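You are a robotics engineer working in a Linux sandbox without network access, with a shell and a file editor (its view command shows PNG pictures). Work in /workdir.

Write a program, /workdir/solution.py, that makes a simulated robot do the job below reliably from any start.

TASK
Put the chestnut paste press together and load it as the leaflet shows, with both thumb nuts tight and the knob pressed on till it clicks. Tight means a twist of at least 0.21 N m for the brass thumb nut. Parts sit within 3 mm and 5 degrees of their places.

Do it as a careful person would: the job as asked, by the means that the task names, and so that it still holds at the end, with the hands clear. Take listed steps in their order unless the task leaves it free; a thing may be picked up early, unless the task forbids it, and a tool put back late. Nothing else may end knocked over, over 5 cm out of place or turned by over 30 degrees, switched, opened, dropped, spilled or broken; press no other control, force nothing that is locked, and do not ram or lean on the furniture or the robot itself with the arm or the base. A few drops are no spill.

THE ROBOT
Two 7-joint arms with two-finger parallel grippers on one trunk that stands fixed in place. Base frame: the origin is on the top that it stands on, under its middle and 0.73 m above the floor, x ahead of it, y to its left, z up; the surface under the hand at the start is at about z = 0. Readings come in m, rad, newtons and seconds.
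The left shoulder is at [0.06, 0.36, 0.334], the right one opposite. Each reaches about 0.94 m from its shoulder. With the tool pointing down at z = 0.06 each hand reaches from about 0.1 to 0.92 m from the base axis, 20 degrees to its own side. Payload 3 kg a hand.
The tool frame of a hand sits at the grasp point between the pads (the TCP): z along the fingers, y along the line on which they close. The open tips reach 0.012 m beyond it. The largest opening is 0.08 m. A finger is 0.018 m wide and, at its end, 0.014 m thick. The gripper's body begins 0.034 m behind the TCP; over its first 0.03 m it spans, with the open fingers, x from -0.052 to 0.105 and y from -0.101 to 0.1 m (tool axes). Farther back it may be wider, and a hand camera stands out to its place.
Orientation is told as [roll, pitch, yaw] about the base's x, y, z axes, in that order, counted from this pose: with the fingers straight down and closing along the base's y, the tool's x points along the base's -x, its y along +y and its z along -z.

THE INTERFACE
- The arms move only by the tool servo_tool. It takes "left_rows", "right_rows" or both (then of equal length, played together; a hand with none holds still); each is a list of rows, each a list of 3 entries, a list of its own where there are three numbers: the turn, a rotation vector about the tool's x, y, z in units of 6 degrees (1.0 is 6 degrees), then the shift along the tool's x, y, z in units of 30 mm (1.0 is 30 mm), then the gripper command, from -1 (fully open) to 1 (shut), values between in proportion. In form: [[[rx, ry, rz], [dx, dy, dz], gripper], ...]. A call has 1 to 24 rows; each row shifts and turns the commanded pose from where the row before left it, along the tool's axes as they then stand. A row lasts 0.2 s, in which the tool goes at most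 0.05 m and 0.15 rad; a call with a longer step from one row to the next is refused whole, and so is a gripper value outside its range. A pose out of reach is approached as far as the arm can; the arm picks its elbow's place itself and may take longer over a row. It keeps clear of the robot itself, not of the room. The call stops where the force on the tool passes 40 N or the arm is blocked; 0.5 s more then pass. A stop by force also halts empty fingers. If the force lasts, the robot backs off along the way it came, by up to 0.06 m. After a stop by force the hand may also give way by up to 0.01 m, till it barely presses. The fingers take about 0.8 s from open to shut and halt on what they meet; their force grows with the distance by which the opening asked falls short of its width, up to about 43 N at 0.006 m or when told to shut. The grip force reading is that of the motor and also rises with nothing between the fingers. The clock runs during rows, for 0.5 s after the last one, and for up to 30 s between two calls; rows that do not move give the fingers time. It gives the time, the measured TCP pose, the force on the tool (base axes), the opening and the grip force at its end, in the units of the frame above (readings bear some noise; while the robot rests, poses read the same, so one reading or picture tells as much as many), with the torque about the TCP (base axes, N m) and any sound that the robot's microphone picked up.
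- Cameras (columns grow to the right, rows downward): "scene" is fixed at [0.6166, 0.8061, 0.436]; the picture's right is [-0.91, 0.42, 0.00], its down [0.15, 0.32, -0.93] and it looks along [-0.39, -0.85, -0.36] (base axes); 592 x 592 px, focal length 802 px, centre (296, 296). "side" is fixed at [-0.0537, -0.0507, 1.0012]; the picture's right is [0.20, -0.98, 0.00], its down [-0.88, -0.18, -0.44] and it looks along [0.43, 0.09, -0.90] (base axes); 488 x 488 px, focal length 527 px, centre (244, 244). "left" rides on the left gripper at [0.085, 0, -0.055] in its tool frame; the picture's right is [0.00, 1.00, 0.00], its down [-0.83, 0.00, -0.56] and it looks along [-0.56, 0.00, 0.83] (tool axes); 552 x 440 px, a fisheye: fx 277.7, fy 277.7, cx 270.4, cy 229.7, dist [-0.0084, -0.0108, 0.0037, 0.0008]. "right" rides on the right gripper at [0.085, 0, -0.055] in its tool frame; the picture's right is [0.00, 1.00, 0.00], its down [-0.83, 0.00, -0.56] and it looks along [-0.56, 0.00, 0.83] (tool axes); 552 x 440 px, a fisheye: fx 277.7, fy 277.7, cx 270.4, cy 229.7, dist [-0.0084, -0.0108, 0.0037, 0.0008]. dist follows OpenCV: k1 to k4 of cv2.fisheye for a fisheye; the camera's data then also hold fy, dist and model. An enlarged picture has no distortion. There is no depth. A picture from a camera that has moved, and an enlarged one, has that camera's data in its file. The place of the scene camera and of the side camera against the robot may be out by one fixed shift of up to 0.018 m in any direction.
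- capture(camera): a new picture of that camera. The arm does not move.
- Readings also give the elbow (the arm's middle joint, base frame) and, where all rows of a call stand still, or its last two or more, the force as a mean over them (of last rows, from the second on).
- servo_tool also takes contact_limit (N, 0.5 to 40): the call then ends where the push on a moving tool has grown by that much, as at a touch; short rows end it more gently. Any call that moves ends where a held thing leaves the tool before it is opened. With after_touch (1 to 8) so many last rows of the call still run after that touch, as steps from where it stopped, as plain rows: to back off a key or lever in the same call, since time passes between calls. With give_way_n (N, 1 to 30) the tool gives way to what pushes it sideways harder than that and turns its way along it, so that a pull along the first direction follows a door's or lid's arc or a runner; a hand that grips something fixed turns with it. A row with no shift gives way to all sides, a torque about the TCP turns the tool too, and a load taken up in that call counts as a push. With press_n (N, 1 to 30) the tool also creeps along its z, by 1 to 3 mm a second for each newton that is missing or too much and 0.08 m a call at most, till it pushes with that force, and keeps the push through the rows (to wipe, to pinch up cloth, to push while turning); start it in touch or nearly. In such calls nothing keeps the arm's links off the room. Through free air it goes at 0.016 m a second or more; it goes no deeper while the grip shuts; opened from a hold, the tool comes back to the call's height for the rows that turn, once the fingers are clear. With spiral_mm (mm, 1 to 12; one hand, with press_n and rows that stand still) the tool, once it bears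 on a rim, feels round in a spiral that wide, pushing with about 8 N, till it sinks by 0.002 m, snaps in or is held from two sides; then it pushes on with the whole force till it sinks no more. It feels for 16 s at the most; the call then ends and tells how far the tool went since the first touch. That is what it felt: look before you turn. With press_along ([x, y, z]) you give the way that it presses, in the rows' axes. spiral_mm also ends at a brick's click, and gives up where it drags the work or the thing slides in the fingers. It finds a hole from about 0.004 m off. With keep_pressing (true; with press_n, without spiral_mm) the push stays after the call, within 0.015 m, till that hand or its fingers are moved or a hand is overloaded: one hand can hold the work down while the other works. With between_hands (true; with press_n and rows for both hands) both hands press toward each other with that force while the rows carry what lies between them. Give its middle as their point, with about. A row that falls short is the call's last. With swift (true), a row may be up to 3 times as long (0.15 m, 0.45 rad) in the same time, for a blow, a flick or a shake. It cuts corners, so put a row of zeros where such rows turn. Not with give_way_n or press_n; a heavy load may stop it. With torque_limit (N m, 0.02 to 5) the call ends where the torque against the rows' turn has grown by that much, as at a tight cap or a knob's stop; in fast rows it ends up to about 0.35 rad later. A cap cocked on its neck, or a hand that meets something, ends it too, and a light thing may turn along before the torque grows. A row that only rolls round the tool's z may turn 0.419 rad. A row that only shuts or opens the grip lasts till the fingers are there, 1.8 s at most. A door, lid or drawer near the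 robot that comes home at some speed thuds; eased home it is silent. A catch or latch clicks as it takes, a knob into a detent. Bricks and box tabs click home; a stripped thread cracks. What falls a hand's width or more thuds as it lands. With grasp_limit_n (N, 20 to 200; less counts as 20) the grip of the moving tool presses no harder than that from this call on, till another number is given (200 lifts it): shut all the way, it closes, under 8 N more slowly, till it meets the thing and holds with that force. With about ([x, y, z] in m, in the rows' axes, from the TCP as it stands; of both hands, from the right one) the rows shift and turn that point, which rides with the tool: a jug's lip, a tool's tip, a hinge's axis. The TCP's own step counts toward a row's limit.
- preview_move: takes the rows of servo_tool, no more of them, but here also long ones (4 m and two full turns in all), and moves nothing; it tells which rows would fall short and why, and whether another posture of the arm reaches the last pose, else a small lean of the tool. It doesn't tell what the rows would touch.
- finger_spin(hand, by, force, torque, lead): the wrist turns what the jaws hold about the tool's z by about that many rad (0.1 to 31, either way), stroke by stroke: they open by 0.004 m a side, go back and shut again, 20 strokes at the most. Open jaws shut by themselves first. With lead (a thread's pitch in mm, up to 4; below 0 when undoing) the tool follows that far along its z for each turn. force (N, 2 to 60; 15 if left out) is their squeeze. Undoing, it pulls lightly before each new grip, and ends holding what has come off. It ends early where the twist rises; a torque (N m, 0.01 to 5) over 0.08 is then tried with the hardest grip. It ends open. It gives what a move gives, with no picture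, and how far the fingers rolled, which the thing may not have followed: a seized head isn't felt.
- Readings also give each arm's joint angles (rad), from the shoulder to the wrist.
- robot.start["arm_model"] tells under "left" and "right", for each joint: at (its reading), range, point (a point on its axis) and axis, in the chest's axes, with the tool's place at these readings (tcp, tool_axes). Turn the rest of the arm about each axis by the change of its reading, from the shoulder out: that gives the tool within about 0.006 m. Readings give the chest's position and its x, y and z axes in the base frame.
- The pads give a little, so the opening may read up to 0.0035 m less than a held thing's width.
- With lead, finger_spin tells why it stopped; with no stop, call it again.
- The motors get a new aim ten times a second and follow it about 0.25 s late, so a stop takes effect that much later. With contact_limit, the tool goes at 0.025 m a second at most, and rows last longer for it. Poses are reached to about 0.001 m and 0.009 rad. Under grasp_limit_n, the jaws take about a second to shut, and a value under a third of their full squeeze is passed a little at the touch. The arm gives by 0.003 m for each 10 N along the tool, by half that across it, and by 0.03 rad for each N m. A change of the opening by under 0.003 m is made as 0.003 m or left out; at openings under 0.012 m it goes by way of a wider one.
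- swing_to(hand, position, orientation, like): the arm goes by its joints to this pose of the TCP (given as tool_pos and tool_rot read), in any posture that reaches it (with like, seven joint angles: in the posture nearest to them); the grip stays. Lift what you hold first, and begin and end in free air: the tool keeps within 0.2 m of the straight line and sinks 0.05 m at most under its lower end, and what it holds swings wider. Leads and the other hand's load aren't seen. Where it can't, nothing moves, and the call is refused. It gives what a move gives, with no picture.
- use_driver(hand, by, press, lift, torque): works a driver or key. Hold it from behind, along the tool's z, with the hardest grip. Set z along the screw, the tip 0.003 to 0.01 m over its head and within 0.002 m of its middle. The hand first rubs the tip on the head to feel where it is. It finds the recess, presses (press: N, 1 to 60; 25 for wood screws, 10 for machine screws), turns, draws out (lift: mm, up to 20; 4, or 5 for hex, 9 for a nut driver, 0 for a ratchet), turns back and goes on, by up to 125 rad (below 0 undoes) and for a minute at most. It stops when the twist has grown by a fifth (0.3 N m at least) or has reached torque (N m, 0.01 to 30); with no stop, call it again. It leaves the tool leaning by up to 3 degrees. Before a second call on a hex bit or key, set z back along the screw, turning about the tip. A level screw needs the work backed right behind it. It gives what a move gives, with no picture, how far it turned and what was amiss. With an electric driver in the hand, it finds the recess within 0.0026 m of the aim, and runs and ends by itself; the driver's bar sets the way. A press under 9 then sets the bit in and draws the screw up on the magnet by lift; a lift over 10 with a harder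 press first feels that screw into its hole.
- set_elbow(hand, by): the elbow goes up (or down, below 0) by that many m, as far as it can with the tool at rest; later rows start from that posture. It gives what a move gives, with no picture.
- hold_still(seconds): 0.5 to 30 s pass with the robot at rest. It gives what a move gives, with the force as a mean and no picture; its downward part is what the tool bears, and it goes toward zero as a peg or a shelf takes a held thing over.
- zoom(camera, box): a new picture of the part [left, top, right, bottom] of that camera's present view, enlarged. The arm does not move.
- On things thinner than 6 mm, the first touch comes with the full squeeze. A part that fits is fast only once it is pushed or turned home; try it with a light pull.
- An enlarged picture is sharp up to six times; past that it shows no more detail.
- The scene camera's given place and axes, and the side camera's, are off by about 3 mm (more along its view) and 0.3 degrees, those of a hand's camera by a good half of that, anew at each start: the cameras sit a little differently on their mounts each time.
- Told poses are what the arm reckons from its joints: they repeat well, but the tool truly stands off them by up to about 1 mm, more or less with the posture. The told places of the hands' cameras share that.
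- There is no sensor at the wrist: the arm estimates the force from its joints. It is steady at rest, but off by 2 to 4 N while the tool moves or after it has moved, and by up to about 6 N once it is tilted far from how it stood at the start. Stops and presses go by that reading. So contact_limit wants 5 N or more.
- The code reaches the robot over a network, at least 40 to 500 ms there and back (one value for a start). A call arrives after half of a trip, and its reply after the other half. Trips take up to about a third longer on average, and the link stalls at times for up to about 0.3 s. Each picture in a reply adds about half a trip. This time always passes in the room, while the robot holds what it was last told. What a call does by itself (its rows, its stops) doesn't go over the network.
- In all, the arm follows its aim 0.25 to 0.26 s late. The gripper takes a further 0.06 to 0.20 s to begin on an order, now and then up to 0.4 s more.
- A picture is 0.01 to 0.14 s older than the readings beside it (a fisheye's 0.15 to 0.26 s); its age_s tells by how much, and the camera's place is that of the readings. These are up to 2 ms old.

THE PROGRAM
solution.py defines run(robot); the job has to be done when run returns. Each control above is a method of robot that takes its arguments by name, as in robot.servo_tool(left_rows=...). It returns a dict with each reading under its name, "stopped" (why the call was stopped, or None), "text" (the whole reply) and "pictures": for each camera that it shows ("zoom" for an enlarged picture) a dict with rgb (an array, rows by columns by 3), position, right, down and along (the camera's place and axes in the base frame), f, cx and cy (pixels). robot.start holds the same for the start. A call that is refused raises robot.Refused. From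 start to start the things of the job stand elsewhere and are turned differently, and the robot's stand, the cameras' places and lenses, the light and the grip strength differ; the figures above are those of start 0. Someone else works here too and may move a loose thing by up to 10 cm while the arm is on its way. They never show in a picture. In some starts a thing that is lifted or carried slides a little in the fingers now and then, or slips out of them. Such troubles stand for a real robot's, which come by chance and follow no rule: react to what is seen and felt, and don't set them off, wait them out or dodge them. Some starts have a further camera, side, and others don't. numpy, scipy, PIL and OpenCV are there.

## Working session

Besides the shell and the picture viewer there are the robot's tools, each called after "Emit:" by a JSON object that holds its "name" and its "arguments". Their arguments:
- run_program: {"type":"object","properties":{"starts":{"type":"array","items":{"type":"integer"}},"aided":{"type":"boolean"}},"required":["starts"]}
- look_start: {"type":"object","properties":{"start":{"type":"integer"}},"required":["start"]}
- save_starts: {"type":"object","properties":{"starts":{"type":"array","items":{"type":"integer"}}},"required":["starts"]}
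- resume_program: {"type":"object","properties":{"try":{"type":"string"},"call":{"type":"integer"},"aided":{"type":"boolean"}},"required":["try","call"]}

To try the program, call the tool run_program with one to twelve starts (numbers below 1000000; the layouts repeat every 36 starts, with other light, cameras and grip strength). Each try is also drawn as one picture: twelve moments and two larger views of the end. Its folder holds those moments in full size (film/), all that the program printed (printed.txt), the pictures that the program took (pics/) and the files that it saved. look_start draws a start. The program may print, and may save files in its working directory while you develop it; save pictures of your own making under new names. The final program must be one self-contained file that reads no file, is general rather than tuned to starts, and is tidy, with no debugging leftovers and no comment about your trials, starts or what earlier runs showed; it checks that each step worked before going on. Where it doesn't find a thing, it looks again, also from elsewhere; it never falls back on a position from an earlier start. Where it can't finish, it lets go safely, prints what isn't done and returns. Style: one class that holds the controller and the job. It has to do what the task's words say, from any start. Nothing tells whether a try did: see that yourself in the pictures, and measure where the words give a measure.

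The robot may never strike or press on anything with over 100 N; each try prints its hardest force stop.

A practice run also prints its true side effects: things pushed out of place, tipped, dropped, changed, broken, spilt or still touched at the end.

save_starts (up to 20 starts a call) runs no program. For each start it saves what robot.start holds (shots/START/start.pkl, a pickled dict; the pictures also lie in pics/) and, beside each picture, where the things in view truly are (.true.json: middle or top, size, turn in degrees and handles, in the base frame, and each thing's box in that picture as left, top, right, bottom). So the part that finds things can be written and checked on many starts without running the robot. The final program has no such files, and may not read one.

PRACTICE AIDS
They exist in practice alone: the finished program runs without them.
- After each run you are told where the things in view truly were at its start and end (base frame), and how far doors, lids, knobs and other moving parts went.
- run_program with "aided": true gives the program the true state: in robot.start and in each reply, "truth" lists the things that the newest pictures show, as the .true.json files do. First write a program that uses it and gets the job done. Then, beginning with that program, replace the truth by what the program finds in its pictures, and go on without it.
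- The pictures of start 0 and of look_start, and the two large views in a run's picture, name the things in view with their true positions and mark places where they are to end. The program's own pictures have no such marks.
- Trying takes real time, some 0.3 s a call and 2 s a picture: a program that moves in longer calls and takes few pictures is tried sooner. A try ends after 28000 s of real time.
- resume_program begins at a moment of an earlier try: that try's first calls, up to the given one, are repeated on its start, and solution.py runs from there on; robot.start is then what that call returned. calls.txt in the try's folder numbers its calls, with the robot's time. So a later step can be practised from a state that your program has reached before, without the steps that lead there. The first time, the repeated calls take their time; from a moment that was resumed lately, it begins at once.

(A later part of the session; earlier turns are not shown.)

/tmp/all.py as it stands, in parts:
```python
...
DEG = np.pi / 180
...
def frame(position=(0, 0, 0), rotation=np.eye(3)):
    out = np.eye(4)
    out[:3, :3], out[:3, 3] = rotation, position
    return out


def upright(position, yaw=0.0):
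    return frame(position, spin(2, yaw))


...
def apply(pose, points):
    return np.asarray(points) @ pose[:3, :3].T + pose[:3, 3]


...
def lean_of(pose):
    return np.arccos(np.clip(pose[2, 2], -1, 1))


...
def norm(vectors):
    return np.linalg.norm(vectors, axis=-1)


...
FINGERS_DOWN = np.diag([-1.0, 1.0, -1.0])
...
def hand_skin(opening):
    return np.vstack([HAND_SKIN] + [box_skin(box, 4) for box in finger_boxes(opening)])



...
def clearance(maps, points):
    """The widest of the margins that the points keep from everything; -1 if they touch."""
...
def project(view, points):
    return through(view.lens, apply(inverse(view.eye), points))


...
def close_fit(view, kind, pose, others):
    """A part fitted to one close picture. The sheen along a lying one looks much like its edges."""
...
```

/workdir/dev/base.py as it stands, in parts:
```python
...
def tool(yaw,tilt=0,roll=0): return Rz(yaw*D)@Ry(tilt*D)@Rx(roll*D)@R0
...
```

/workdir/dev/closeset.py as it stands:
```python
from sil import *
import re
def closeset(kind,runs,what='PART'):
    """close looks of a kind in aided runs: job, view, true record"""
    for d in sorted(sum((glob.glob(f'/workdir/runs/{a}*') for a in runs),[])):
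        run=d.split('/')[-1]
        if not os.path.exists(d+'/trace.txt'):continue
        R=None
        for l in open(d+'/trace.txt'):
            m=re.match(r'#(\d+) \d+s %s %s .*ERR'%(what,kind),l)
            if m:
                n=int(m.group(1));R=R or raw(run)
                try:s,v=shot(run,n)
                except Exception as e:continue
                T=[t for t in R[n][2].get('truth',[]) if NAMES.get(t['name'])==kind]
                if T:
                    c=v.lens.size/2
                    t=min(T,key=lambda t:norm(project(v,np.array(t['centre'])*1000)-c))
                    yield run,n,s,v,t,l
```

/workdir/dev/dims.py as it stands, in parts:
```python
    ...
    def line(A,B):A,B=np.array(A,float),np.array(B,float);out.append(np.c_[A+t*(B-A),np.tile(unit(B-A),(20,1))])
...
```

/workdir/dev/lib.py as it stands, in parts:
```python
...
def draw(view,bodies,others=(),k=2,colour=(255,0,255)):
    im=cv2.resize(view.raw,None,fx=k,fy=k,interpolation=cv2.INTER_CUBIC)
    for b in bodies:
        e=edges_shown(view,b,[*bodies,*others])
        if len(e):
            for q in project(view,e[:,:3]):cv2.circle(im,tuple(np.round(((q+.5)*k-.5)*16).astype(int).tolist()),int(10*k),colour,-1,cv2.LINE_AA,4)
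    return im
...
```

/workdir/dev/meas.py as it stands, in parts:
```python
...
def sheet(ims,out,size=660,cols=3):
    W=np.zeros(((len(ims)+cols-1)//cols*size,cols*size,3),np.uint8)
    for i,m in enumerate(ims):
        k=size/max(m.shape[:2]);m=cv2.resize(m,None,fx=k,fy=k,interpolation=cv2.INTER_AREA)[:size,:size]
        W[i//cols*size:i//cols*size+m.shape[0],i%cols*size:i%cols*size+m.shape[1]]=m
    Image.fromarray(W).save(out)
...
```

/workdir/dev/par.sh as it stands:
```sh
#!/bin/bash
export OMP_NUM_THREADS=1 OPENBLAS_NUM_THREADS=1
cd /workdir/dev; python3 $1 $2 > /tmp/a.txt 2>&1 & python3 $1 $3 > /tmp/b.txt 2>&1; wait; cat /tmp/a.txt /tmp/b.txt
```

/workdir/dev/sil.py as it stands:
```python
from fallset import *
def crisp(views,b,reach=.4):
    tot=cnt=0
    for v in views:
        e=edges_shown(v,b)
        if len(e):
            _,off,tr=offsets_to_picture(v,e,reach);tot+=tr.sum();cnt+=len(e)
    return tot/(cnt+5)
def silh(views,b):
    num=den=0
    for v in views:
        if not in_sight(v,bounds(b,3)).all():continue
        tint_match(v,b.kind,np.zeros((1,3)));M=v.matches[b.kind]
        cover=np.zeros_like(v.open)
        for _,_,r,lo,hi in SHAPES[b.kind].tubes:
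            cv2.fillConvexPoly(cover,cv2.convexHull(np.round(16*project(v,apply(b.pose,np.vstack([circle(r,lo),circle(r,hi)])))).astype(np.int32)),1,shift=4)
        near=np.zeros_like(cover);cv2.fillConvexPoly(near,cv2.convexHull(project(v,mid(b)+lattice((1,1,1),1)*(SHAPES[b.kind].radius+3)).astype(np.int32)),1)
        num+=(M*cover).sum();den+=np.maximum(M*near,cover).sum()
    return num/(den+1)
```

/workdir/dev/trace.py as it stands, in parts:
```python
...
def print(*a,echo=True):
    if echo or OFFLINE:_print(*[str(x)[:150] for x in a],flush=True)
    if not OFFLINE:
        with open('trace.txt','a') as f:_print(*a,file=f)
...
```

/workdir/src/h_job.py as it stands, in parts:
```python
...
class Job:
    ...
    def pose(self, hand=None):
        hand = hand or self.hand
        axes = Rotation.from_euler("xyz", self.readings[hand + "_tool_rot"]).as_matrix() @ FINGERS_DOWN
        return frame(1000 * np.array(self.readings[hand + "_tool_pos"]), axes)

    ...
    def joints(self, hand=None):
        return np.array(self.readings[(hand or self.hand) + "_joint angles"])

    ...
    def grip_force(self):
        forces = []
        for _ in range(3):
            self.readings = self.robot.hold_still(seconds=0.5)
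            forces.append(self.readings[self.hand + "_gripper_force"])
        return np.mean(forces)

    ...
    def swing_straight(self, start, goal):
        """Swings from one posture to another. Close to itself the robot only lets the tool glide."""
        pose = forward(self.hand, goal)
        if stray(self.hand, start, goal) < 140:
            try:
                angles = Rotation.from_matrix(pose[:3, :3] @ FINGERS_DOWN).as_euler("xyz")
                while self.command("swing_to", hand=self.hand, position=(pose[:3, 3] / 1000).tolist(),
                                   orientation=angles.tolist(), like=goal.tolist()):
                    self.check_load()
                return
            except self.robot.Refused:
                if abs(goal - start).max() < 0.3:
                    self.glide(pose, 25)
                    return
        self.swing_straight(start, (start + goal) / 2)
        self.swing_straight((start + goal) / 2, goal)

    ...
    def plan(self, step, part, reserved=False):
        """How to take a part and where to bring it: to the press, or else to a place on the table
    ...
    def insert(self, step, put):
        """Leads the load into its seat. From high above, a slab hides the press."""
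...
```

```bash
cd /workdir && cat dev/slides.py | head -30; cat > dev/slips.py <<'EOF'
import glob,re,collections
C=collections.Counter()
for d in sorted(glob.glob('/workdir/runs/0[3-9]*')):
    try:L=[l.rstrip() for l in open(d+'/trace.txt')]
    except:continue
    for i,l in enumerate(L):
        if l[:1]!='#' and ('slipped out' in l or 'shifted in' in l or 'sit right' in l):
            j=max((k for k in range(i) if 'grip<take' in L[k] or 'pinch' in L[k]),default=None)
            if j is None or any('DROP' in x for x in L[j:i]):continue
            steps=[x for x in L[j:i] if '   . ' in x and 'hover ok' not in x]
            pl=next((x for x in L[j::-1] if ' PART ' in x),'')
            lean=re.search(r'lean \S+',pl)
            def f(x):
                m=re.match(r'#(\d+) (\d+)s +\. \w (\w+)\S* \[.*?\] *(u=\S+)? *w=(\S+)',x);return f"{m[3][:5]}@{m[2]}s:{m[5]}"+('!' if 'STOP' in x else '') if m else '?'
            print(d.split('/')[-1],l.split(':')[0],l.split()[3:5],lean and lean[0],' '.join(map(f,steps[:1]+steps[1:][-4:])))
EOF
python3 dev/slips.py
```

```text
import re,glob,sys,numpy as np
for f in sorted(glob.glob('/workdir/runs/0[3-9]*/trace.txt')+glob.glob('/workdir/runs/031*/printed.txt')):
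    if len(sys.argv)>1 and f.split('/')[3][:3]<sys.argv[1]:continue
    o=[]
    for l in open(f):
        m=re.search(r'LOAD (\w+) change \[([^\]]*)\] \[([^\]]*)\]',l)
        if m:
            d=np.array(m[2].split(),float);r=np.array(m[3].split(),float)
            if np.linalg.norm(d)>2.2 or np.linalg.norm(r)>2.5:o.append(f"{m[1]} {d} {r}")
    if o:print(f.split('/')[3],'; '.join(o))
034_start3 paste ['slipped', 'out'] lean 0.6/0 grip@444s:32.9 rise@445s:32.5!
045_start6 die ['slipped', 'out'] lean 0.4/0 grip@330s:37.9 rise@332s:0.0!
046_start12 cup ['slipped', 'out'] lean 0.1/0 grip@91s:52.7 rise@94s:52.7 swing@96s:34.7!
046_start12 die ['slipped', 'out'] lean 0.1/0 grip@285s:38.1 rise@288s:17.4!
046_start12 die ['slipped', 'out'] lean 0.1/0 grip@377s:38.1 rise@379s:0.0!
046_start12 knob ['slipped', 'out'] lean 0.0/0 grip@1396s:36.3 rise@1399s:36.3 swing@1401s:0.0!
047_start15 piston ['slipped', 'out'] lean 0.1/0 grip@515s:11.8 rise@518s:11.8 swing@520s:0.0!
047_start16 ring ['does', 'not'] lean 0.2/0 grip@335s:7.6 swing@341s:5.3 hover@342s:5.3 go_do@346s:5.3 go_do@348s:5.3
047_start16 ring ['does', 'not'] lean 0.2/0 grip@335s:7.6 swing@368s:5.3 hover@369s:5.3 go_do@372s:5.3 go_do@374s:5.3
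047_start16 ring ['does', 'not'] lean 0.2/0 grip@335s:7.6 swing@391s:5.3 hover@392s:5.3 go_do@395s:5.3 go_do@397s:5.3
047_start16 ring ['does', 'not'] lean 0.2/0 grip@335s:7.6 swing@414s:5.3 hover@416s:5.3 go_do@418s:5.3 go_do@421s:5.3
047_start16 ring ['does', 'not'] lean 0.2/0 grip@335s:7.6 swing@439s:5.3 hover@441s:5.3 go_do@443s:5.3 go_do@445s:5.3
047_start16 ring ['does', 'not'] lean 0.2/0 grip@335s:7.6 swing@463s:5.3 hover@464s:5.3 go_do@467s:5.3 go_do@470s:5.3
047_start16 ring ['does', 'not'] lean 0.2/0 grip@335s:7.6 swing@487s:5.3 hover@488s:5.3 go_do@491s:5.3 go_do@493s:5.3
047_start16 ring ['does', 'not'] lean 0.2/0 grip@335s:7.6 swing@510s:5.3 hover@511s:5.3 go_do@514s:5.3 go_do@516s:5.3
047_start16 ring ['does', 'not'] lean 0.2/0 grip@335s:7.6 swing@537s:5.3 hover@538s:5.3 go_do@541s:5.3 go_do@543s:5.3
047_start16 end ['does', 'not'] lean 0.2/0 grip@335s:7.6 swing@564s:5.3 hover@565s:5.3 go_do@568s:5.3 go_do@570s:5.3
047_start19 cup ['slipped', 'out'] lean 0.0/0 grip@374s:52.8 rise@377s:52.8 swing@379s:33.0!
047_start19 barrel ['slipped', 'out'] lean 0.3/0 grip@921s:48.6 rise@923s:22.1!
047_start19 nut ['slipped', 'out'] lean 0.0/0 grip@1534s:26.9 rise@1538s:26.6 swing@1540s:0.0!
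048_start39     raise RuntimeError("it has slipped out of the fingers") ['slipped', 'out'] lean 0.1/0 grip@793s:35.2 swing@802s:35.0 hover@803s:35.0 go_do@806s:35.0 go_do@808s:35.0
048_start39 RuntimeError ['slipped', 'out'] lean 0.1/0 grip@793s:35.2 swing@802s:35.0 hover@803s:35.0 go_do@806s:35.0 go_do@808s:35.0
049_start15 ring ['slipped', 'out'] lean 0.1/0 grip@275s:6.5 rise@278s:0.8!
049_start15 ring ['slipped', 'out'] lean 0.1/0 grip@388s:6.5 rise@390s:0.4!
049_start15 nut ['slipped', 'out'] lean 0.0/0 grip@1071s:26.6 rise@1073s:0.0!
049_start16 cup ['slipped', 'out'] lean 0.0/0 grip@108s:52.5 rise@110s:34.7!
049_start38 nut ['slipped', 'out'] lean 0.0/0 grip@851s:26.6 rise@854s:0.0!
049_start42 ring ['slipped', 'out'] lean 0.0/0 grip@488s:7.2 swing@491s:7.2 swing@495s:7.2 swing@497s:7.2 swing@498s:0.8!
049_start42 sleeve ['slipped', 'out'] lean 0.1/0 grip@929s:16.8 rise@930s:0.0!
049_start42 sleeve ['slipped', 'out'] lean 0.1/0 grip@1019s:16.8 rise@1021s:0.0!
049_start42 nut ['slipped', 'out'] lean 0.0/0 grip@1653s:26.8 rise@1656s:4.4!
050_start44 cup ['slipped', 'out'] lean 179.8/180 grip@186s:50.1 rise@187s:20.3!
050_start44 cup ['slipped', 'out'] None grip@287s:50.8 rise@288s:22.1!
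050_start44 cup ['slipped', 'out'] lean 179.6/180 grip@442s:51.0 rise@444s:20.6!
050_start44 cup ['slipped', 'out'] lean 178.9/180 grip@593s:49.8 rise@595s:24.6!
050_start44 cup ['slipped', 'out'] lean 179.6/180 grip@749s:51.2 rise@751s:16.8!
050_start44 cup ['slipped', 'out'] lean 179.9/180 grip@902s:50.7 rise@904s:11.2!
050_start45 ring ['not', 'sit'] None grip@697s:7.6 swing@704s:5.3 swing@706s:5.3 swing@707s:5.3 hover@708s:5.3
050_start46 cup ['slipped', 'out'] lean 179.2/180 grip@180s:49.0 rise@182s:21.6!
050_start46 cup ['slipped', 'out'] lean 179.3/180 grip@282s:49.1 rise@284s:28.4!
050_start46 cup ['slipped', 'out'] lean 179.2/180 grip@438s:48.7 rise@439s:24.0!
050_start46 cup ['slipped', 'out'] None grip@596s:48.7 rise@597s:24.7!
050_start46 cup ['slipped', 'out'] None grip@753s:48.8 rise@754s:42.2!
050_start46 cup ['slipped', 'out'] None grip@911s:46.3 rise@914s:42.1
050_start47 shelf ['slipped', 'out'] lean 0.3/180 grip@676s:8.9 go_do@689s:8.9 go_do@691s:8.9 pass_@694s:6.5 pass_@694s:0.0!
052_start48 knob ['not', 'sit'] lean 0.0/97 grip@3337s:37.0 rise@3340s:37.0 swing@3342s:37.0 hover@3343s:37.0 go_do@3347s:37.0
052_start48 knob ['not', 'sit'] lean 0.0/97 grip@3855s:35.5 rise@3859s:35.5 swing@3862s:35.5 hover@3863s:35.5
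052_start53 cup ['slipped', 'out'] lean 179.5/180 grip@189s:51.8 rise@195s:0.0
054_start52 cup ['slipped', 'out'] lean 0.2/0 grip@124s:52.3 rise@131s:0.0
054_start52 shelf ['slipped', 'out'] lean 0.3/0 grip@261s:9.1 rise@264s:9.1 swing@270s:0.0
054_start55 ring ['not', 'sit'] lean 0.3/0 grip@610s:6.7 swing@616s:5.9 hover@617s:5.9 go_do@619s:5.9 go_do@621s:5.9
054_start55 barrel ['slipped', 'out'] lean 0.4/0 grip@805s:49.0 rise@811s:0.0
054_start55 barrel ['slipped', 'out'] lean 0.4/0 grip@1537s:48.4 rise@1543s:0.0
054_start55 piston ['slipped', 'out'] lean 0.0/0 grip@1799s:11.9 rise@1804s:0.0
054_start55 nut ['slipped', 'out'] lean 0.0/0 grip@2154s:26.8 rise@2159s:0.0
054_start55 nut ['slipped', 'out'] lean 0.1/180 grip@2263s:26.8 rise@2266s:26.8 swing@2271s:0.0
054_start72 ring ['not', 'sit'] lean 0.0/0 grip@324s:7.3 swing@328s:6.0 hover@329s:6.0 go_do@331s:6.0 go_do@332s:6.0
054_start72 barrel ['slipped', 'out'] lean 0.4/0 grip@480s:48.4 rise@486s:0.0
054_start72 piston ['shifted', 'in'] lean 0.0/0 grip@658s:11.8 rise@664s:6.7
055_start38 ring ['slipped', 'out'] lean 0.1/0 grip@283s:7.5 rise@286s:7.5 swing@293s:0.0
055_start38 nut ['slipped', 'out'] lean 0.0/0 grip@968s:26.6 rise@971s:26.6 swing@977s:0.0
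055_start52 shelf ['slipped', 'out'] lean 0.2/0 grip@249s:9.1 rise@255s:0.0
055_start52 knob ['slipped', 'out'] lean 0.0/0 grip@1380s:36.4 rise@1386s:0.0
056_start55 shelf ['slipped', 'out'] lean 0.1/0 grip@320s:8.5 rise@323s:8.5 swing@328s:0.0
056_start55 shelf ['not', 'sit'] lean 2.8/5 grip@422s:9.0 swing@427s:8.8 hover@428s:8.8 go_do@430s:8.8 go_do@431s:8.8
056_start55 shelf ['slipped', 'out'] lean 2.1/0 grip@596s:8.5 rise@599s:8.5 swing@606s:0.0
056_start73 cup ['slipped', 'out'] lean 177.9/180 grip@195s:49.0 rise@200s:0.0
056_start73 cup ['shifted', 'in'] lean 177.8/180 grip@300s:47.9 rise@306s:42.2
056_start73 cup ['slipped', 'out'] None grip@473s:50.7 rise@479s:0.0
056_start73 cup ['shifted', 'in'] lean 179.0/180 grip@627s:51.7 rise@633s:46.2
056_start73 ring ['slipped', 'out'] lean 0.1/0 grip@1139s:7.5 rise@1142s:7.5 swing@1149s:0.0
056_start75 bar ['slipped', 'out'] lean 0.2/0 grip@876s:33.3 rise@881s:0.0
```

```bash
cd /workdir && python3 dev/slides.py 2>&1 | tail -70 | cut -c1-200
```

```text
031_start0 cup [-1.4  0.   2.1] [0.  0.3 0. ]
031_start0 cup [-1.4  0.   2.1] [0.  0.3 0. ]
034_start6 cup [-1.3  0.1  2.1] [ 0.4  0.7 -0. ]
035_start10 cup [-1.9 -0.   1.4] [0.2 1.  0. ]
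042_start11 cup [-2. -0.  2.] [ 0.   0.3 -0. ]; ring [4.3 0.4 0.2] [ 0.2  0.1 -0. ]
043_start13 cup [-1.9  0.   2.1] [-0.3  0.6 -0. ]
044_start0 cup [-1.2 -0.   2.2] [-0.   0.3  0. ]
044_start2 cup [-0.4 -0.3  3.3] [-0.2 -0.1 -0. ]; paste [-2.9 -0.1  5.4] [0.  0.1 0. ]; sleeve [-1.7 -0.9  1.3] [-0.6 -1.2 -0. ]; bar [-0.3 -0.1  2.4] [-0.2  2.1 -0. ]; nut [-1.5 -0.1  4.8] [-0.   0.2
044_start5 cup [-1.6  0.1  2.9] [0.3 0.4 0. ]
045_start6 ring [ 4.9 -0.1 -1.4] [ 0.1 -0.1 -0. ]; sleeve [-0.3 -0.1  3.2] [-0.1  0.2  0. ]; bar [-1.7  0.2  4.2] [-0.   3.7 -0.2]; nut [ 1.1 -0.   2.1] [-0.  -1.5 -0. ]
045_start9 bush [0.5 0.1 0.1] [ 0.  -2.8 -0. ]
046_start10 bush [-1.4 -0.   1.9] [-0.  -0.1  0. ]
046_start12 shelf [-0.1 -1.1  4.7] [ 0.7 -0.1 -0. ]; paste [-0.9 -0.1  3.7] [0.  0.8 0. ]
046_start17 ring [-3.1  0.1  0.6] [-0.3  2.5 -0. ]
047_start16 cup [-1.6 -0.1  1.6] [-0.1  0.3 -0. ]; ring [ 8.1 -0.  -0.3] [ 0.3  0.4 -0.1]
047_start17 cup [-1.   0.1  2. ] [-0.1  0.2  0. ]
047_start18 sleeve [-1.5 -0.4  1.9] [-0.3 -1.1 -0. ]
047_start19 die [-0.9  0.   5.9] [0.1 0.1 0. ]; nut [-3.  -0.1  2.8] [0.  0.3 0.1]; nut [-2.1 -0.   4.4] [-0.1  0.2 -0. ]
048_start39 paste [-5.7  0.  11.3] [-0.  -0.4 -0. ]
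048_start40 cup [-1.9  0.1  2.4] [0.2 0.4 0. ]; bar [-0.8  0.1  1.7] [ 0.1  2.7 -0. ]
048_start41 sleeve [-0.3  0.5  4.3] [0.3 0.  0. ]
048_start43 cup [-2.5 -0.   2.1] [ 0.   0.4 -0. ]; paste [-0.5  0.   1.5] [-0.  -2.6 -0. ]
049_start15 cup [-1.   0.1  2.1] [ 0.   0.3 -0. ]; nut [-1.8  0.   4.3] [0.1 0.6 0. ]
049_start16 paste [-3.8  0.3  0.8] [ 0.1 -0.7  0. ]
049_start42 cup [-1.2 -0.1  2.4] [-0.   0.6  0. ]; die [-0.4  0.   5.8] [-0.1 -0.2 -0. ]; sleeve [-0.4  0.1  2.8] [ 0.1 -0.2 -0. ]
050_start36 cup [-1.4  0.2  2. ] [0.3 0.5 0. ]; shelf [0.1 1.  5.1] [-0.6  0.2  0.1]
050_start37 cup [-1.3 -0.1  2.7] [-0.1  0.3  0. ]
050_start44 shelf [ 0.6  0.1 -1.4] [-0.2 -2.5  0.1]
050_start45 ring [4.4 0.1 1.6] [ 0.  -2.6 -0. ]
050_start46 cup [-1.4 -0.   1.7] [-0.1  0.1 -0. ]
052_start48 cup [-1.6  0.   1.6] [-0.   0.2 -0. ]; knob [-0.3 -0.1  2.2] [ 0.1  0.6 -0.1]; knob [-6.3  0.  -4.6] [-0.1  0.3  0. ]
052_start49 cup [-1.5 -0.1  1.9] [-0.3  0.9 -0. ]
052_start50 sleeve [-1.2 -0.2  2.3] [-0.1  0.4  0.1]
052_start53 cup [-1.2  0.1  2. ] [ 0.3  0.6 -0. ]
054_start52 cup [-0.9  0.   2.1] [-0.1  0.9 -0. ]; barrel [-1.6  0.1  7.1] [0.1 0.2 0. ]
054_start55 cup [ 8.6 -0.  -6.6] [-0.1  0.1 -0.1]; shelf [0.5 1.  1.9] [-0.3 -0.3  0.2]; die [-0.5 -0.   2.3] [ 0.  -0.1  0. ]; ring [ 4.3 -0.1  5.7] [-0.4  0.4  0.1]; barrel [-1.8 -0.2  3.1] [-0.2  0
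054_start72 cup [-1.2 -0.   2.1] [-0.1 -0.  -0. ]; ring [ 2.7 -0.2  6.8] [ 0.4  0.2 -0.1]; piston [ 2.1 -0.2 13. ] [ 0.  -0.3 -0. ]; bar [-2.7 -0.2  8.5] [-0.   1.8 -0. ]
055_start38 cup [-1.1  0.2  3.4] [ 0.2 -0.2 -0. ]; ring [-1.3 -0.2 -1.8] [-0.1  0.1 -0.1]; paste [-2.6  0.   1.8] [ 0.  -0.1  0. ]
055_start42 cup [-2.2 -0.1  1.8] [ 0.1  0.6 -0. ]; ring [ 5.1 -0.3  1.7] [ 0.4 -2.9 -0.1]
055_start52 sleeve [ 0.7 -0.   3.1] [ 0.   0.2 -0. ]; nut [-0.6  0.   0.6] [ 0.1 -2.9 -0. ]; knob [-3.1  0.3  2.6] [-0.9  0.1 -0.1]
055_start55 cup [11.4  0.1 -6. ] [ 0.2 -0.3 -0.1]
056_start55 cup [-1.2 -0.   2.6] [ 0.1  0.5 -0.1]
056_start73 cup [-4.9  0.1 11.6] [-0.6  1.7  0.4]; cup [-0.6 -0.   8.8] [ 0.4  0.4 -0.1]
056_start75 cup [-1.8 -0.   2.6] [ 0.   0.2 -0. ]; sleeve [-0.5 -0.1  2.7] [-0.  -0.1 -0. ]
056_start76 shelf [ 0.4 -1.   4.6] [ 1.   0.1 -0.3]
```

```bash
cd /workdir && dev/py <<'EOF'
from sil import *
out=[]
for run in ('056_start75','056_start55','056_start73'):
    R=raw(run)
    hs=[R[i][2]['t']-R[i-1][2]['t']-.5 for i in range(1,len(R)) if R[i][0]=='hold_still' and 't' in R[i-1][2]]
    lat=np.min(hs)
    for i in range(1,len(R)):
        if R[i][0]=='swing_to' and 't' in R[i-1][2] and not R[i][2]['stopped']:
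            h=R[i][1]['hand'];a,b=R[i-1][2],R[i][2]
            dq=np.subtract(b[h+'_joint angles'],a[h+'_joint angles'])
            out.append([abs(dq).max(),abs(dq).argmax(),1000*norm(np.subtract(b[h+'_tool_pos'],a[h+'_tool_pos'])),b['t']-a['t']-lat,R[i-1][0]=='swing_to'])
out=np.array(out);out=out[out[:,0].argsort()]
print(out[:14]);print(out[out[:,4]>0][::12])
print(open('/workdir/runs/056_start73/calls.txt').read().split('\n')[50:58])
EOF
awk '/===== ring/{f=1} f' runs/056_start73/trace.txt | head -24 | cut -c1-200
```

```text
[[  0.     0.     0.     0.4    0.  ]
 [  0.04   1.    18.19   0.8    0.  ]
 [  0.06   4.    14.89   0.8    0.  ]
 [  0.11   1.   106.98   1.2    1.  ]
 [  0.13   0.    88.79   1.4    1.  ]
 [  0.23   5.   109.77   0.6    1.  ]
 [  0.27   6.   137.58   1.5    1.  ]
 [  0.28   3.    89.04   0.7    1.  ]
 [  0.28   5.    42.71   0.7    0.  ]
 [  0.32   0.   179.58   1.     1.  ]
 [  0.37   3.   390.51   1.6    1.  ]
 [  0.38   0.   223.73   1.2    0.  ]
 [  0.39   6.   118.51   0.9    0.  ]
 [  0.39   0.   223.5    0.9    0.  ]]
[[  0.11   1.   106.98   1.2    1.  ]
 [  0.54   0.   309.56   1.2    1.  ]
 [  0.63   0.   395.2    1.7    1.  ]
 [  0.67   0.   360.87   1.2    1.  ]
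 [  0.69   0.   470.88   1.3    1.  ]
 [  0.76   0.   377.94   1.5    1.  ]
 [  0.83   0.   393.52   1.9    1.  ]
 [  0.86   0.   504.1    2.     1.  ]
 [  0.9    0.   556.32   1.8    1.  ]
 [  0.94   0.   409.83   2.     1.  ]
 [  0.95   0.   495.26   2.8    1.  ]
 [  0.97   0.   410.18   2.     1.  ]
 [  0.99   0.   495.35   2.2    1.  ]
 [  1.01   0.   494.66   2.7    1.  ]
 [  1.05   2.   650.92   2.6    1.  ]
 [  1.09   0.   409.29   2.2    1.  ]
 [  1.11   0.   410.54   2.1    1.  ]
 [  1.16   0.   458.29   2.1    1.  ]
 [  1.28   0.   595.04   3.     1.  ]
 [  1.4    6.   611.92   2.3    1.  ]]
['51 93.9 s servo_tool', '52 95.3 s servo_tool', '53 96.8 s servo_tool', '54 97.6 s servo_tool', '55 100.3 s servo_tool', '56 101.5 s servo_tool', '57 102.4 s servo_tool', '58 105.4 s swing_to']
#597 1111s rss 625 ===== ring
#597 1111s PLAN ring cost 7.2 right tilt 0 pick 1.5 put 5.2  cpu 2
#598 1114s   . l swing_straight<swing [442.3 168.5 427.3]  w=47.3 F [-0.2 -0.2 -0.7]   
#599 1116s   . l swing_straight<swing [513.7 512.9 565.6]  w=47.3 F [ 1.  -0.5 -1.8]   
#600 1119s   . l swing_straight<swing [275.6 794.3 677.1]  w=47.3 F [-0.4 -0.9 -1.8]   
#601 1122s   . l swing_straight<swing [-85.1 784.7 747.5]  w=47.3 F [ 1.  -2.2 -1. ]   
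#602 1122s   . r grip [  47.5 -809.7  747. ]  w=20.1 F [-1.7 -1.1 -2.4]   
#603 1125s   . r swing_straight<swing [ 450.3 -759.8  583.1]  w=20.1 F [-0.7 -0.5 -1.1]   
#604 1127s   . r swing_straight<swing [ 597.4 -359.2  362.3]  w=20.1 F [-1.2 -1.9 -1.2]   
#605 1129s   . r swing_straight<swing [ 573.6 -250.2  281.8]  w=20.1 F [ 0.  -0.6  0. ]   
#606 1131s   . r hover [ 573.  -248.9  281.7]  w=20.1 F [-0.3 -1.2 -0.6]   
#607 1131s   . hover ok r [ 574.5 -249.2   13.5] 1.5 [ 0.3 -0.  -0.1  2.2 -0.   0.9  0.6] [ 0.2  0.6  0.   2.3 -0.   0.3  0.6]
#608 1131s PART ring moved [-0.9  0.1  0. ] like 0.83 ERR ring [-0.  -1.4 -0.5] lean 0.0/0
#609 1133s   . r go_down<take [ 575.2 -249.8   67.8]  w=20.1 F [-2.  -0.6 -0.7]   
#610 1135s   . r go_down<take [ 573.2 -248.7   44.4]  w=20.1 F [0.2 0.3 0.8]   
#611 1135s PART ring moved [-0.6  1.3  0. ] like 0.61 ERR ring [ 1.  -0.4 -0.5] lean 0.1/0
#612 1137s   . r take [ 573.6 -248.1   23.6]  w=20.1 F [-1.  -0.1  0. ]   
#613 1138s   . r take [ 572.8 -247.6   13.8]  w=20.1 F [-0.5 -0.5  0.2]   
#614 1139s   . r grip<take [ 572.8 -247.7   13.9]  w=7.5 F [-0.6 -0.3  0.2]   
#615 1142s   . r rise<fit_in [ 570.7 -247.3  282.5] u=268.6 w=7.5 F [-1.4 -0.8 -0.8]   
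#619 1149s   . r swing_straight<swing [197.3  59.9 282.1]  w=0.0 F [-1.4 -0.3 -0.6]   
ring: it has slipped out of the fingers
#620 1150s   . r grip<free_hand [197.3  59.9 282.1]  w=8.2 F [-1.4 -0.4 -0.5]   
#621 1151s   . r grip<survey [197.3  59.9 282.1]  w=79.6 F [-1.4 -0.4 -0.5]   
```

View /workdir/runs/056_start73/film.png

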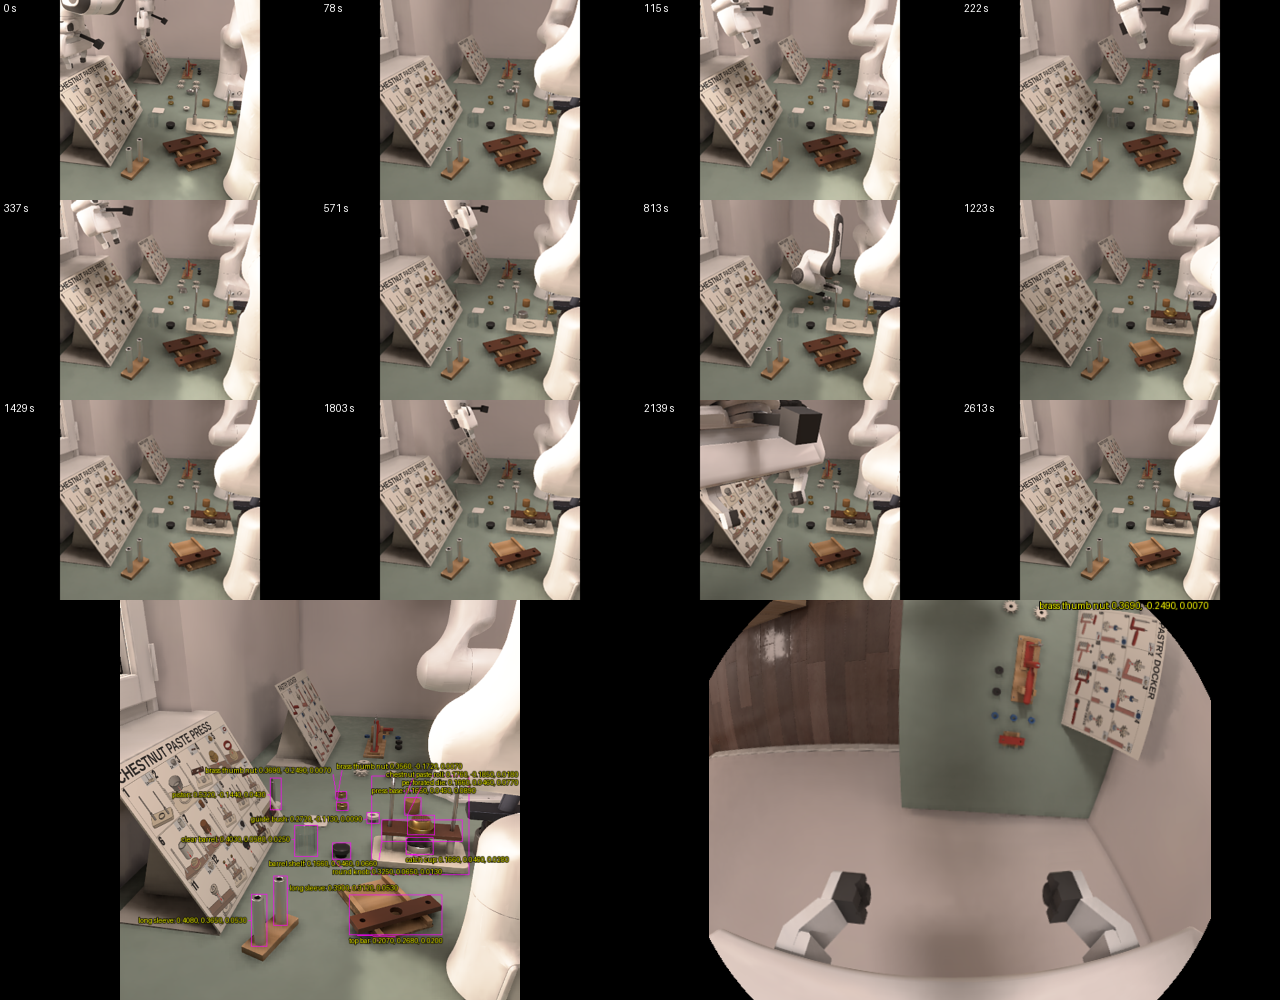

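```bash
cd /workdir && dev/py <<'EOF'
from closeset import *
ims=[]
for run,n,s,v,t,l in closeset('bar',['055_start42','055_start52']):
    R=raw(run);print([ (x['name'],x['centre'],x['size'],x['yaw']) for x in R[n][2]['truth'] if x['name'] in('long rest','top bar')])
    c=np.array(t['centre'])*1000;p=upright((c[0],c[1],15),t['yaw']*DEG);b=close_fit(v,'bar',p,())
    im=draw(v,[b])
    for x in range(-70,71,10):
        for y in (-22,22):
            q=project(v,apply(b.pose,np.array([(x,y,0.),(x,y,-15)])))*2;cv2.line(im,tuple(q[0].astype(int).tolist()),tuple(q[1].astype(int).tolist()),(0,255,255),1)
    ims.append(im)
for run,n,s,v,t,l in closeset('shelf',['055_start42']):
    ims.append(v.raw)
sheet(ims,700,2)
EOF
```

```text
[('top bar', [0.218, 0.569, 0.02], [0.156, 0.034, 0.01], -7.0), ('long rest', [0.213, 0.526, 0.008], [0.15, 0.106, 0.015], -97.0)]
[('top bar', [0.218, 0.569, 0.02], [0.156, 0.034, 0.01], -7.0), ('long rest', [0.213, 0.526, 0.008], [0.15, 0.106, 0.015], -97.0)]
[('top bar', [0.281, 0.431, 0.02], [0.156, 0.034, 0.01], -4.0), ('long rest', [0.278, 0.388, 0.008], [0.15, 0.106, 0.015], -94.0)]
[('top bar', [0.281, 0.431, 0.02], [0.156, 0.034, 0.01], -4.0), ('long rest', [0.278, 0.388, 0.008], [0.15, 0.106, 0.015], -94.0)]
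```

View /workdir/pics/a.png

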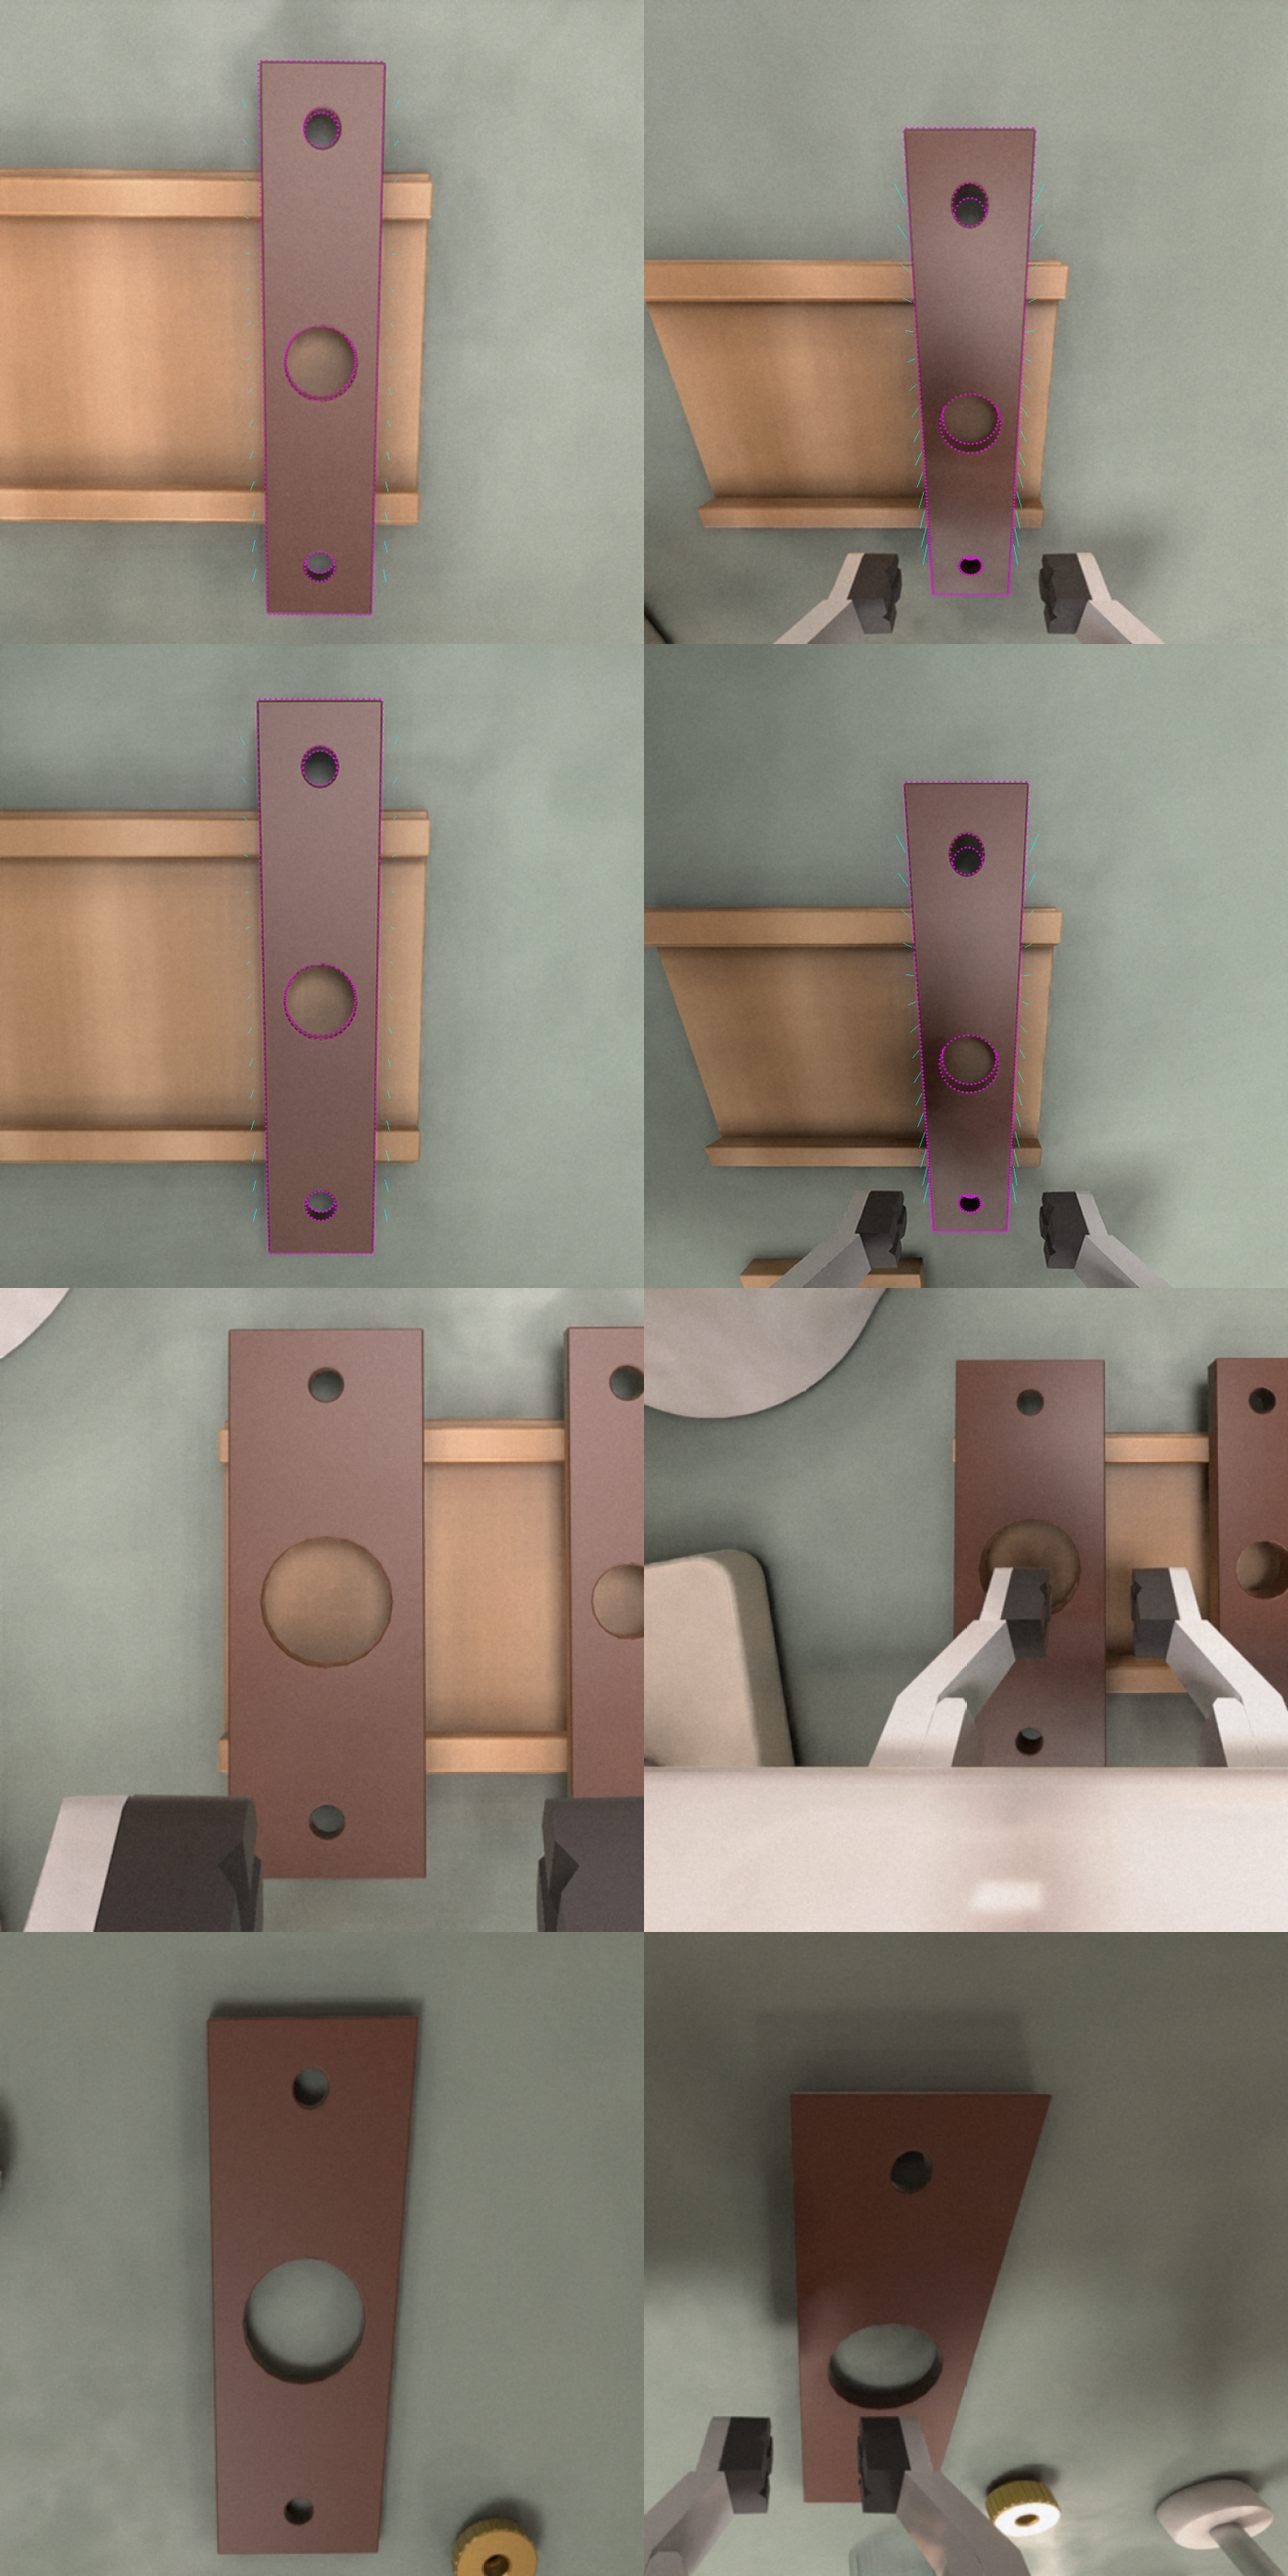

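```bash
cd /workdir && cat > dev/deep.py <<'EOF'
import sys;sys.path.insert(0,'/workdir/dev')
from sil import *
import re
seen=set()
for d in sorted(glob.glob('/workdir/runs/04[4-9]*')+glob.glob('/workdir/runs/05*'))[::-1]:
    run=d.split('/')[-1];lay=int(run.split('start')[1])%36
    if lay in seen or lay%2!=int(sys.argv[1]) or not os.path.exists(d+'/trace.txt'):continue
    T=open(d+'/trace.txt').read();o=[]
    for kind,dz in(('shelf',7),('bar',2)):
        m=re.findall(r'#(\d+) \d+s PLAN %s cost \S+ \w+ tilt \d+ pick \S+ put \S+  cpu'%kind,T)
        if not m:continue
        try:s=at(run,int(m[0]))
        except Exception as e:continue
        s.fallen={};s.shunned=[];step=s.to_do[0];part=[p for p in s.loose if p.kind==kind][0]
        p=s.plan(step,part)
        if p.cost==np.inf or not p.final:continue
        maps=s.maps(p.put.hand,p.angle,part)
        o.append((kind,round(p.cost,1),round(lean_of(p.put.tool@frame(rotation=FINGERS_DOWN))/DEG),[clearance(maps,apply(p.put.tool@frame((0,0,z)),hand_skin(step.width+8))) for z in (0,dz/2,dz,dz+2)]))
    if o:seen.add(lay);print(run,o,flush=True)
EOF
dev/par.sh deep.py 0 1
```

```text
056_start76 [('shelf', np.float64(10.2), 0, [4, 4, 4, 4]), ('bar', np.float64(2.8), 0, [10, 10, 10, 6])]
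055_start52 [('shelf', np.float64(11.6), 0, [2, 2, 2, 2]), ('bar', np.float64(7.9), 12, [14, 14, 14, 14])]
055_start42 [('shelf', np.float64(11.3), 0, [2, 2, 2, 2]), ('bar', np.float64(8.6), 12, [14, 14, 14, 14])]
055_start38 [('shelf', np.float64(10.7), 0, [2, 2, 2, 2]), ('bar', np.float64(2.7), 0, [10, 10, 10, 6])]
054_start72 [('shelf', np.float64(7.3), 0, [4, 4, 4, 4]), ('bar', np.float64(2.7), 0, [14, 14, 14, 6])]
052_start50 [('shelf', np.float64(12.8), 0, [2, 2, 2, 2])]
052_start48 [('shelf', np.float64(10.7), 0, [2, 2, 2, 2]), ('bar', np.float64(7.4), 12, [14, 14, 14, 14])]
050_start46 [('shelf', np.float64(11.5), 0, [2, 2, 2, 2])]
050_start44 [('shelf', np.float64(6.7), 0, [4, 4, 4, 4])]
047_start18 [('shelf', np.float64(11.5), 0, [2, 2, 2, 2]), ('bar', np.float64(6.2), 0, [10, 10, 10, 6])]
056_start75 [('shelf', np.float64(11.6), 0, [2, 2, 2, 2]), ('bar', np.float64(9.5), 12, [20, 20, 20, 14])]
056_start73 [('shelf', np.float64(11.8), 0, [2, 2, 2, 2])]
056_start55 [('shelf', np.float64(11.2), 0, [2, 2, 2, 2]), ('bar', np.float64(2.9), 0, [10, 10, 10, 4])]
054_start49 [('shelf', np.float64(11.4), 0, [2, 2, 2, 2]), ('bar', np.float64(9.0), 12, [14, 14, 14, 14])]
052_start53 [('shelf', np.float64(14.6), 0, [2, 2, 2, 2]), ('bar', np.float64(3.4), 0, [10, 10, 10, 6])]
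050_start47 [('shelf', np.float64(11.5), 0, [2, 2, 2, 2])]
050_start45 [('shelf', np.float64(10.8), 0, [2, 2, 2, 2])]
049_start15 [('shelf', np.float64(11.4), 0, [2, 2, 2, 2]), ('bar', np.float64(3.7), 0, [10, 10, 10, 6])]
048_start43 [('shelf', np.float64(15.4), 0, [2, 2, 2, 2]), ('bar', np.float64(3.6), 0, [10, 10, 10, 6])]
048_start41 [('shelf', np.float64(12.9), 0, [2, 2, 2, 2])]
```

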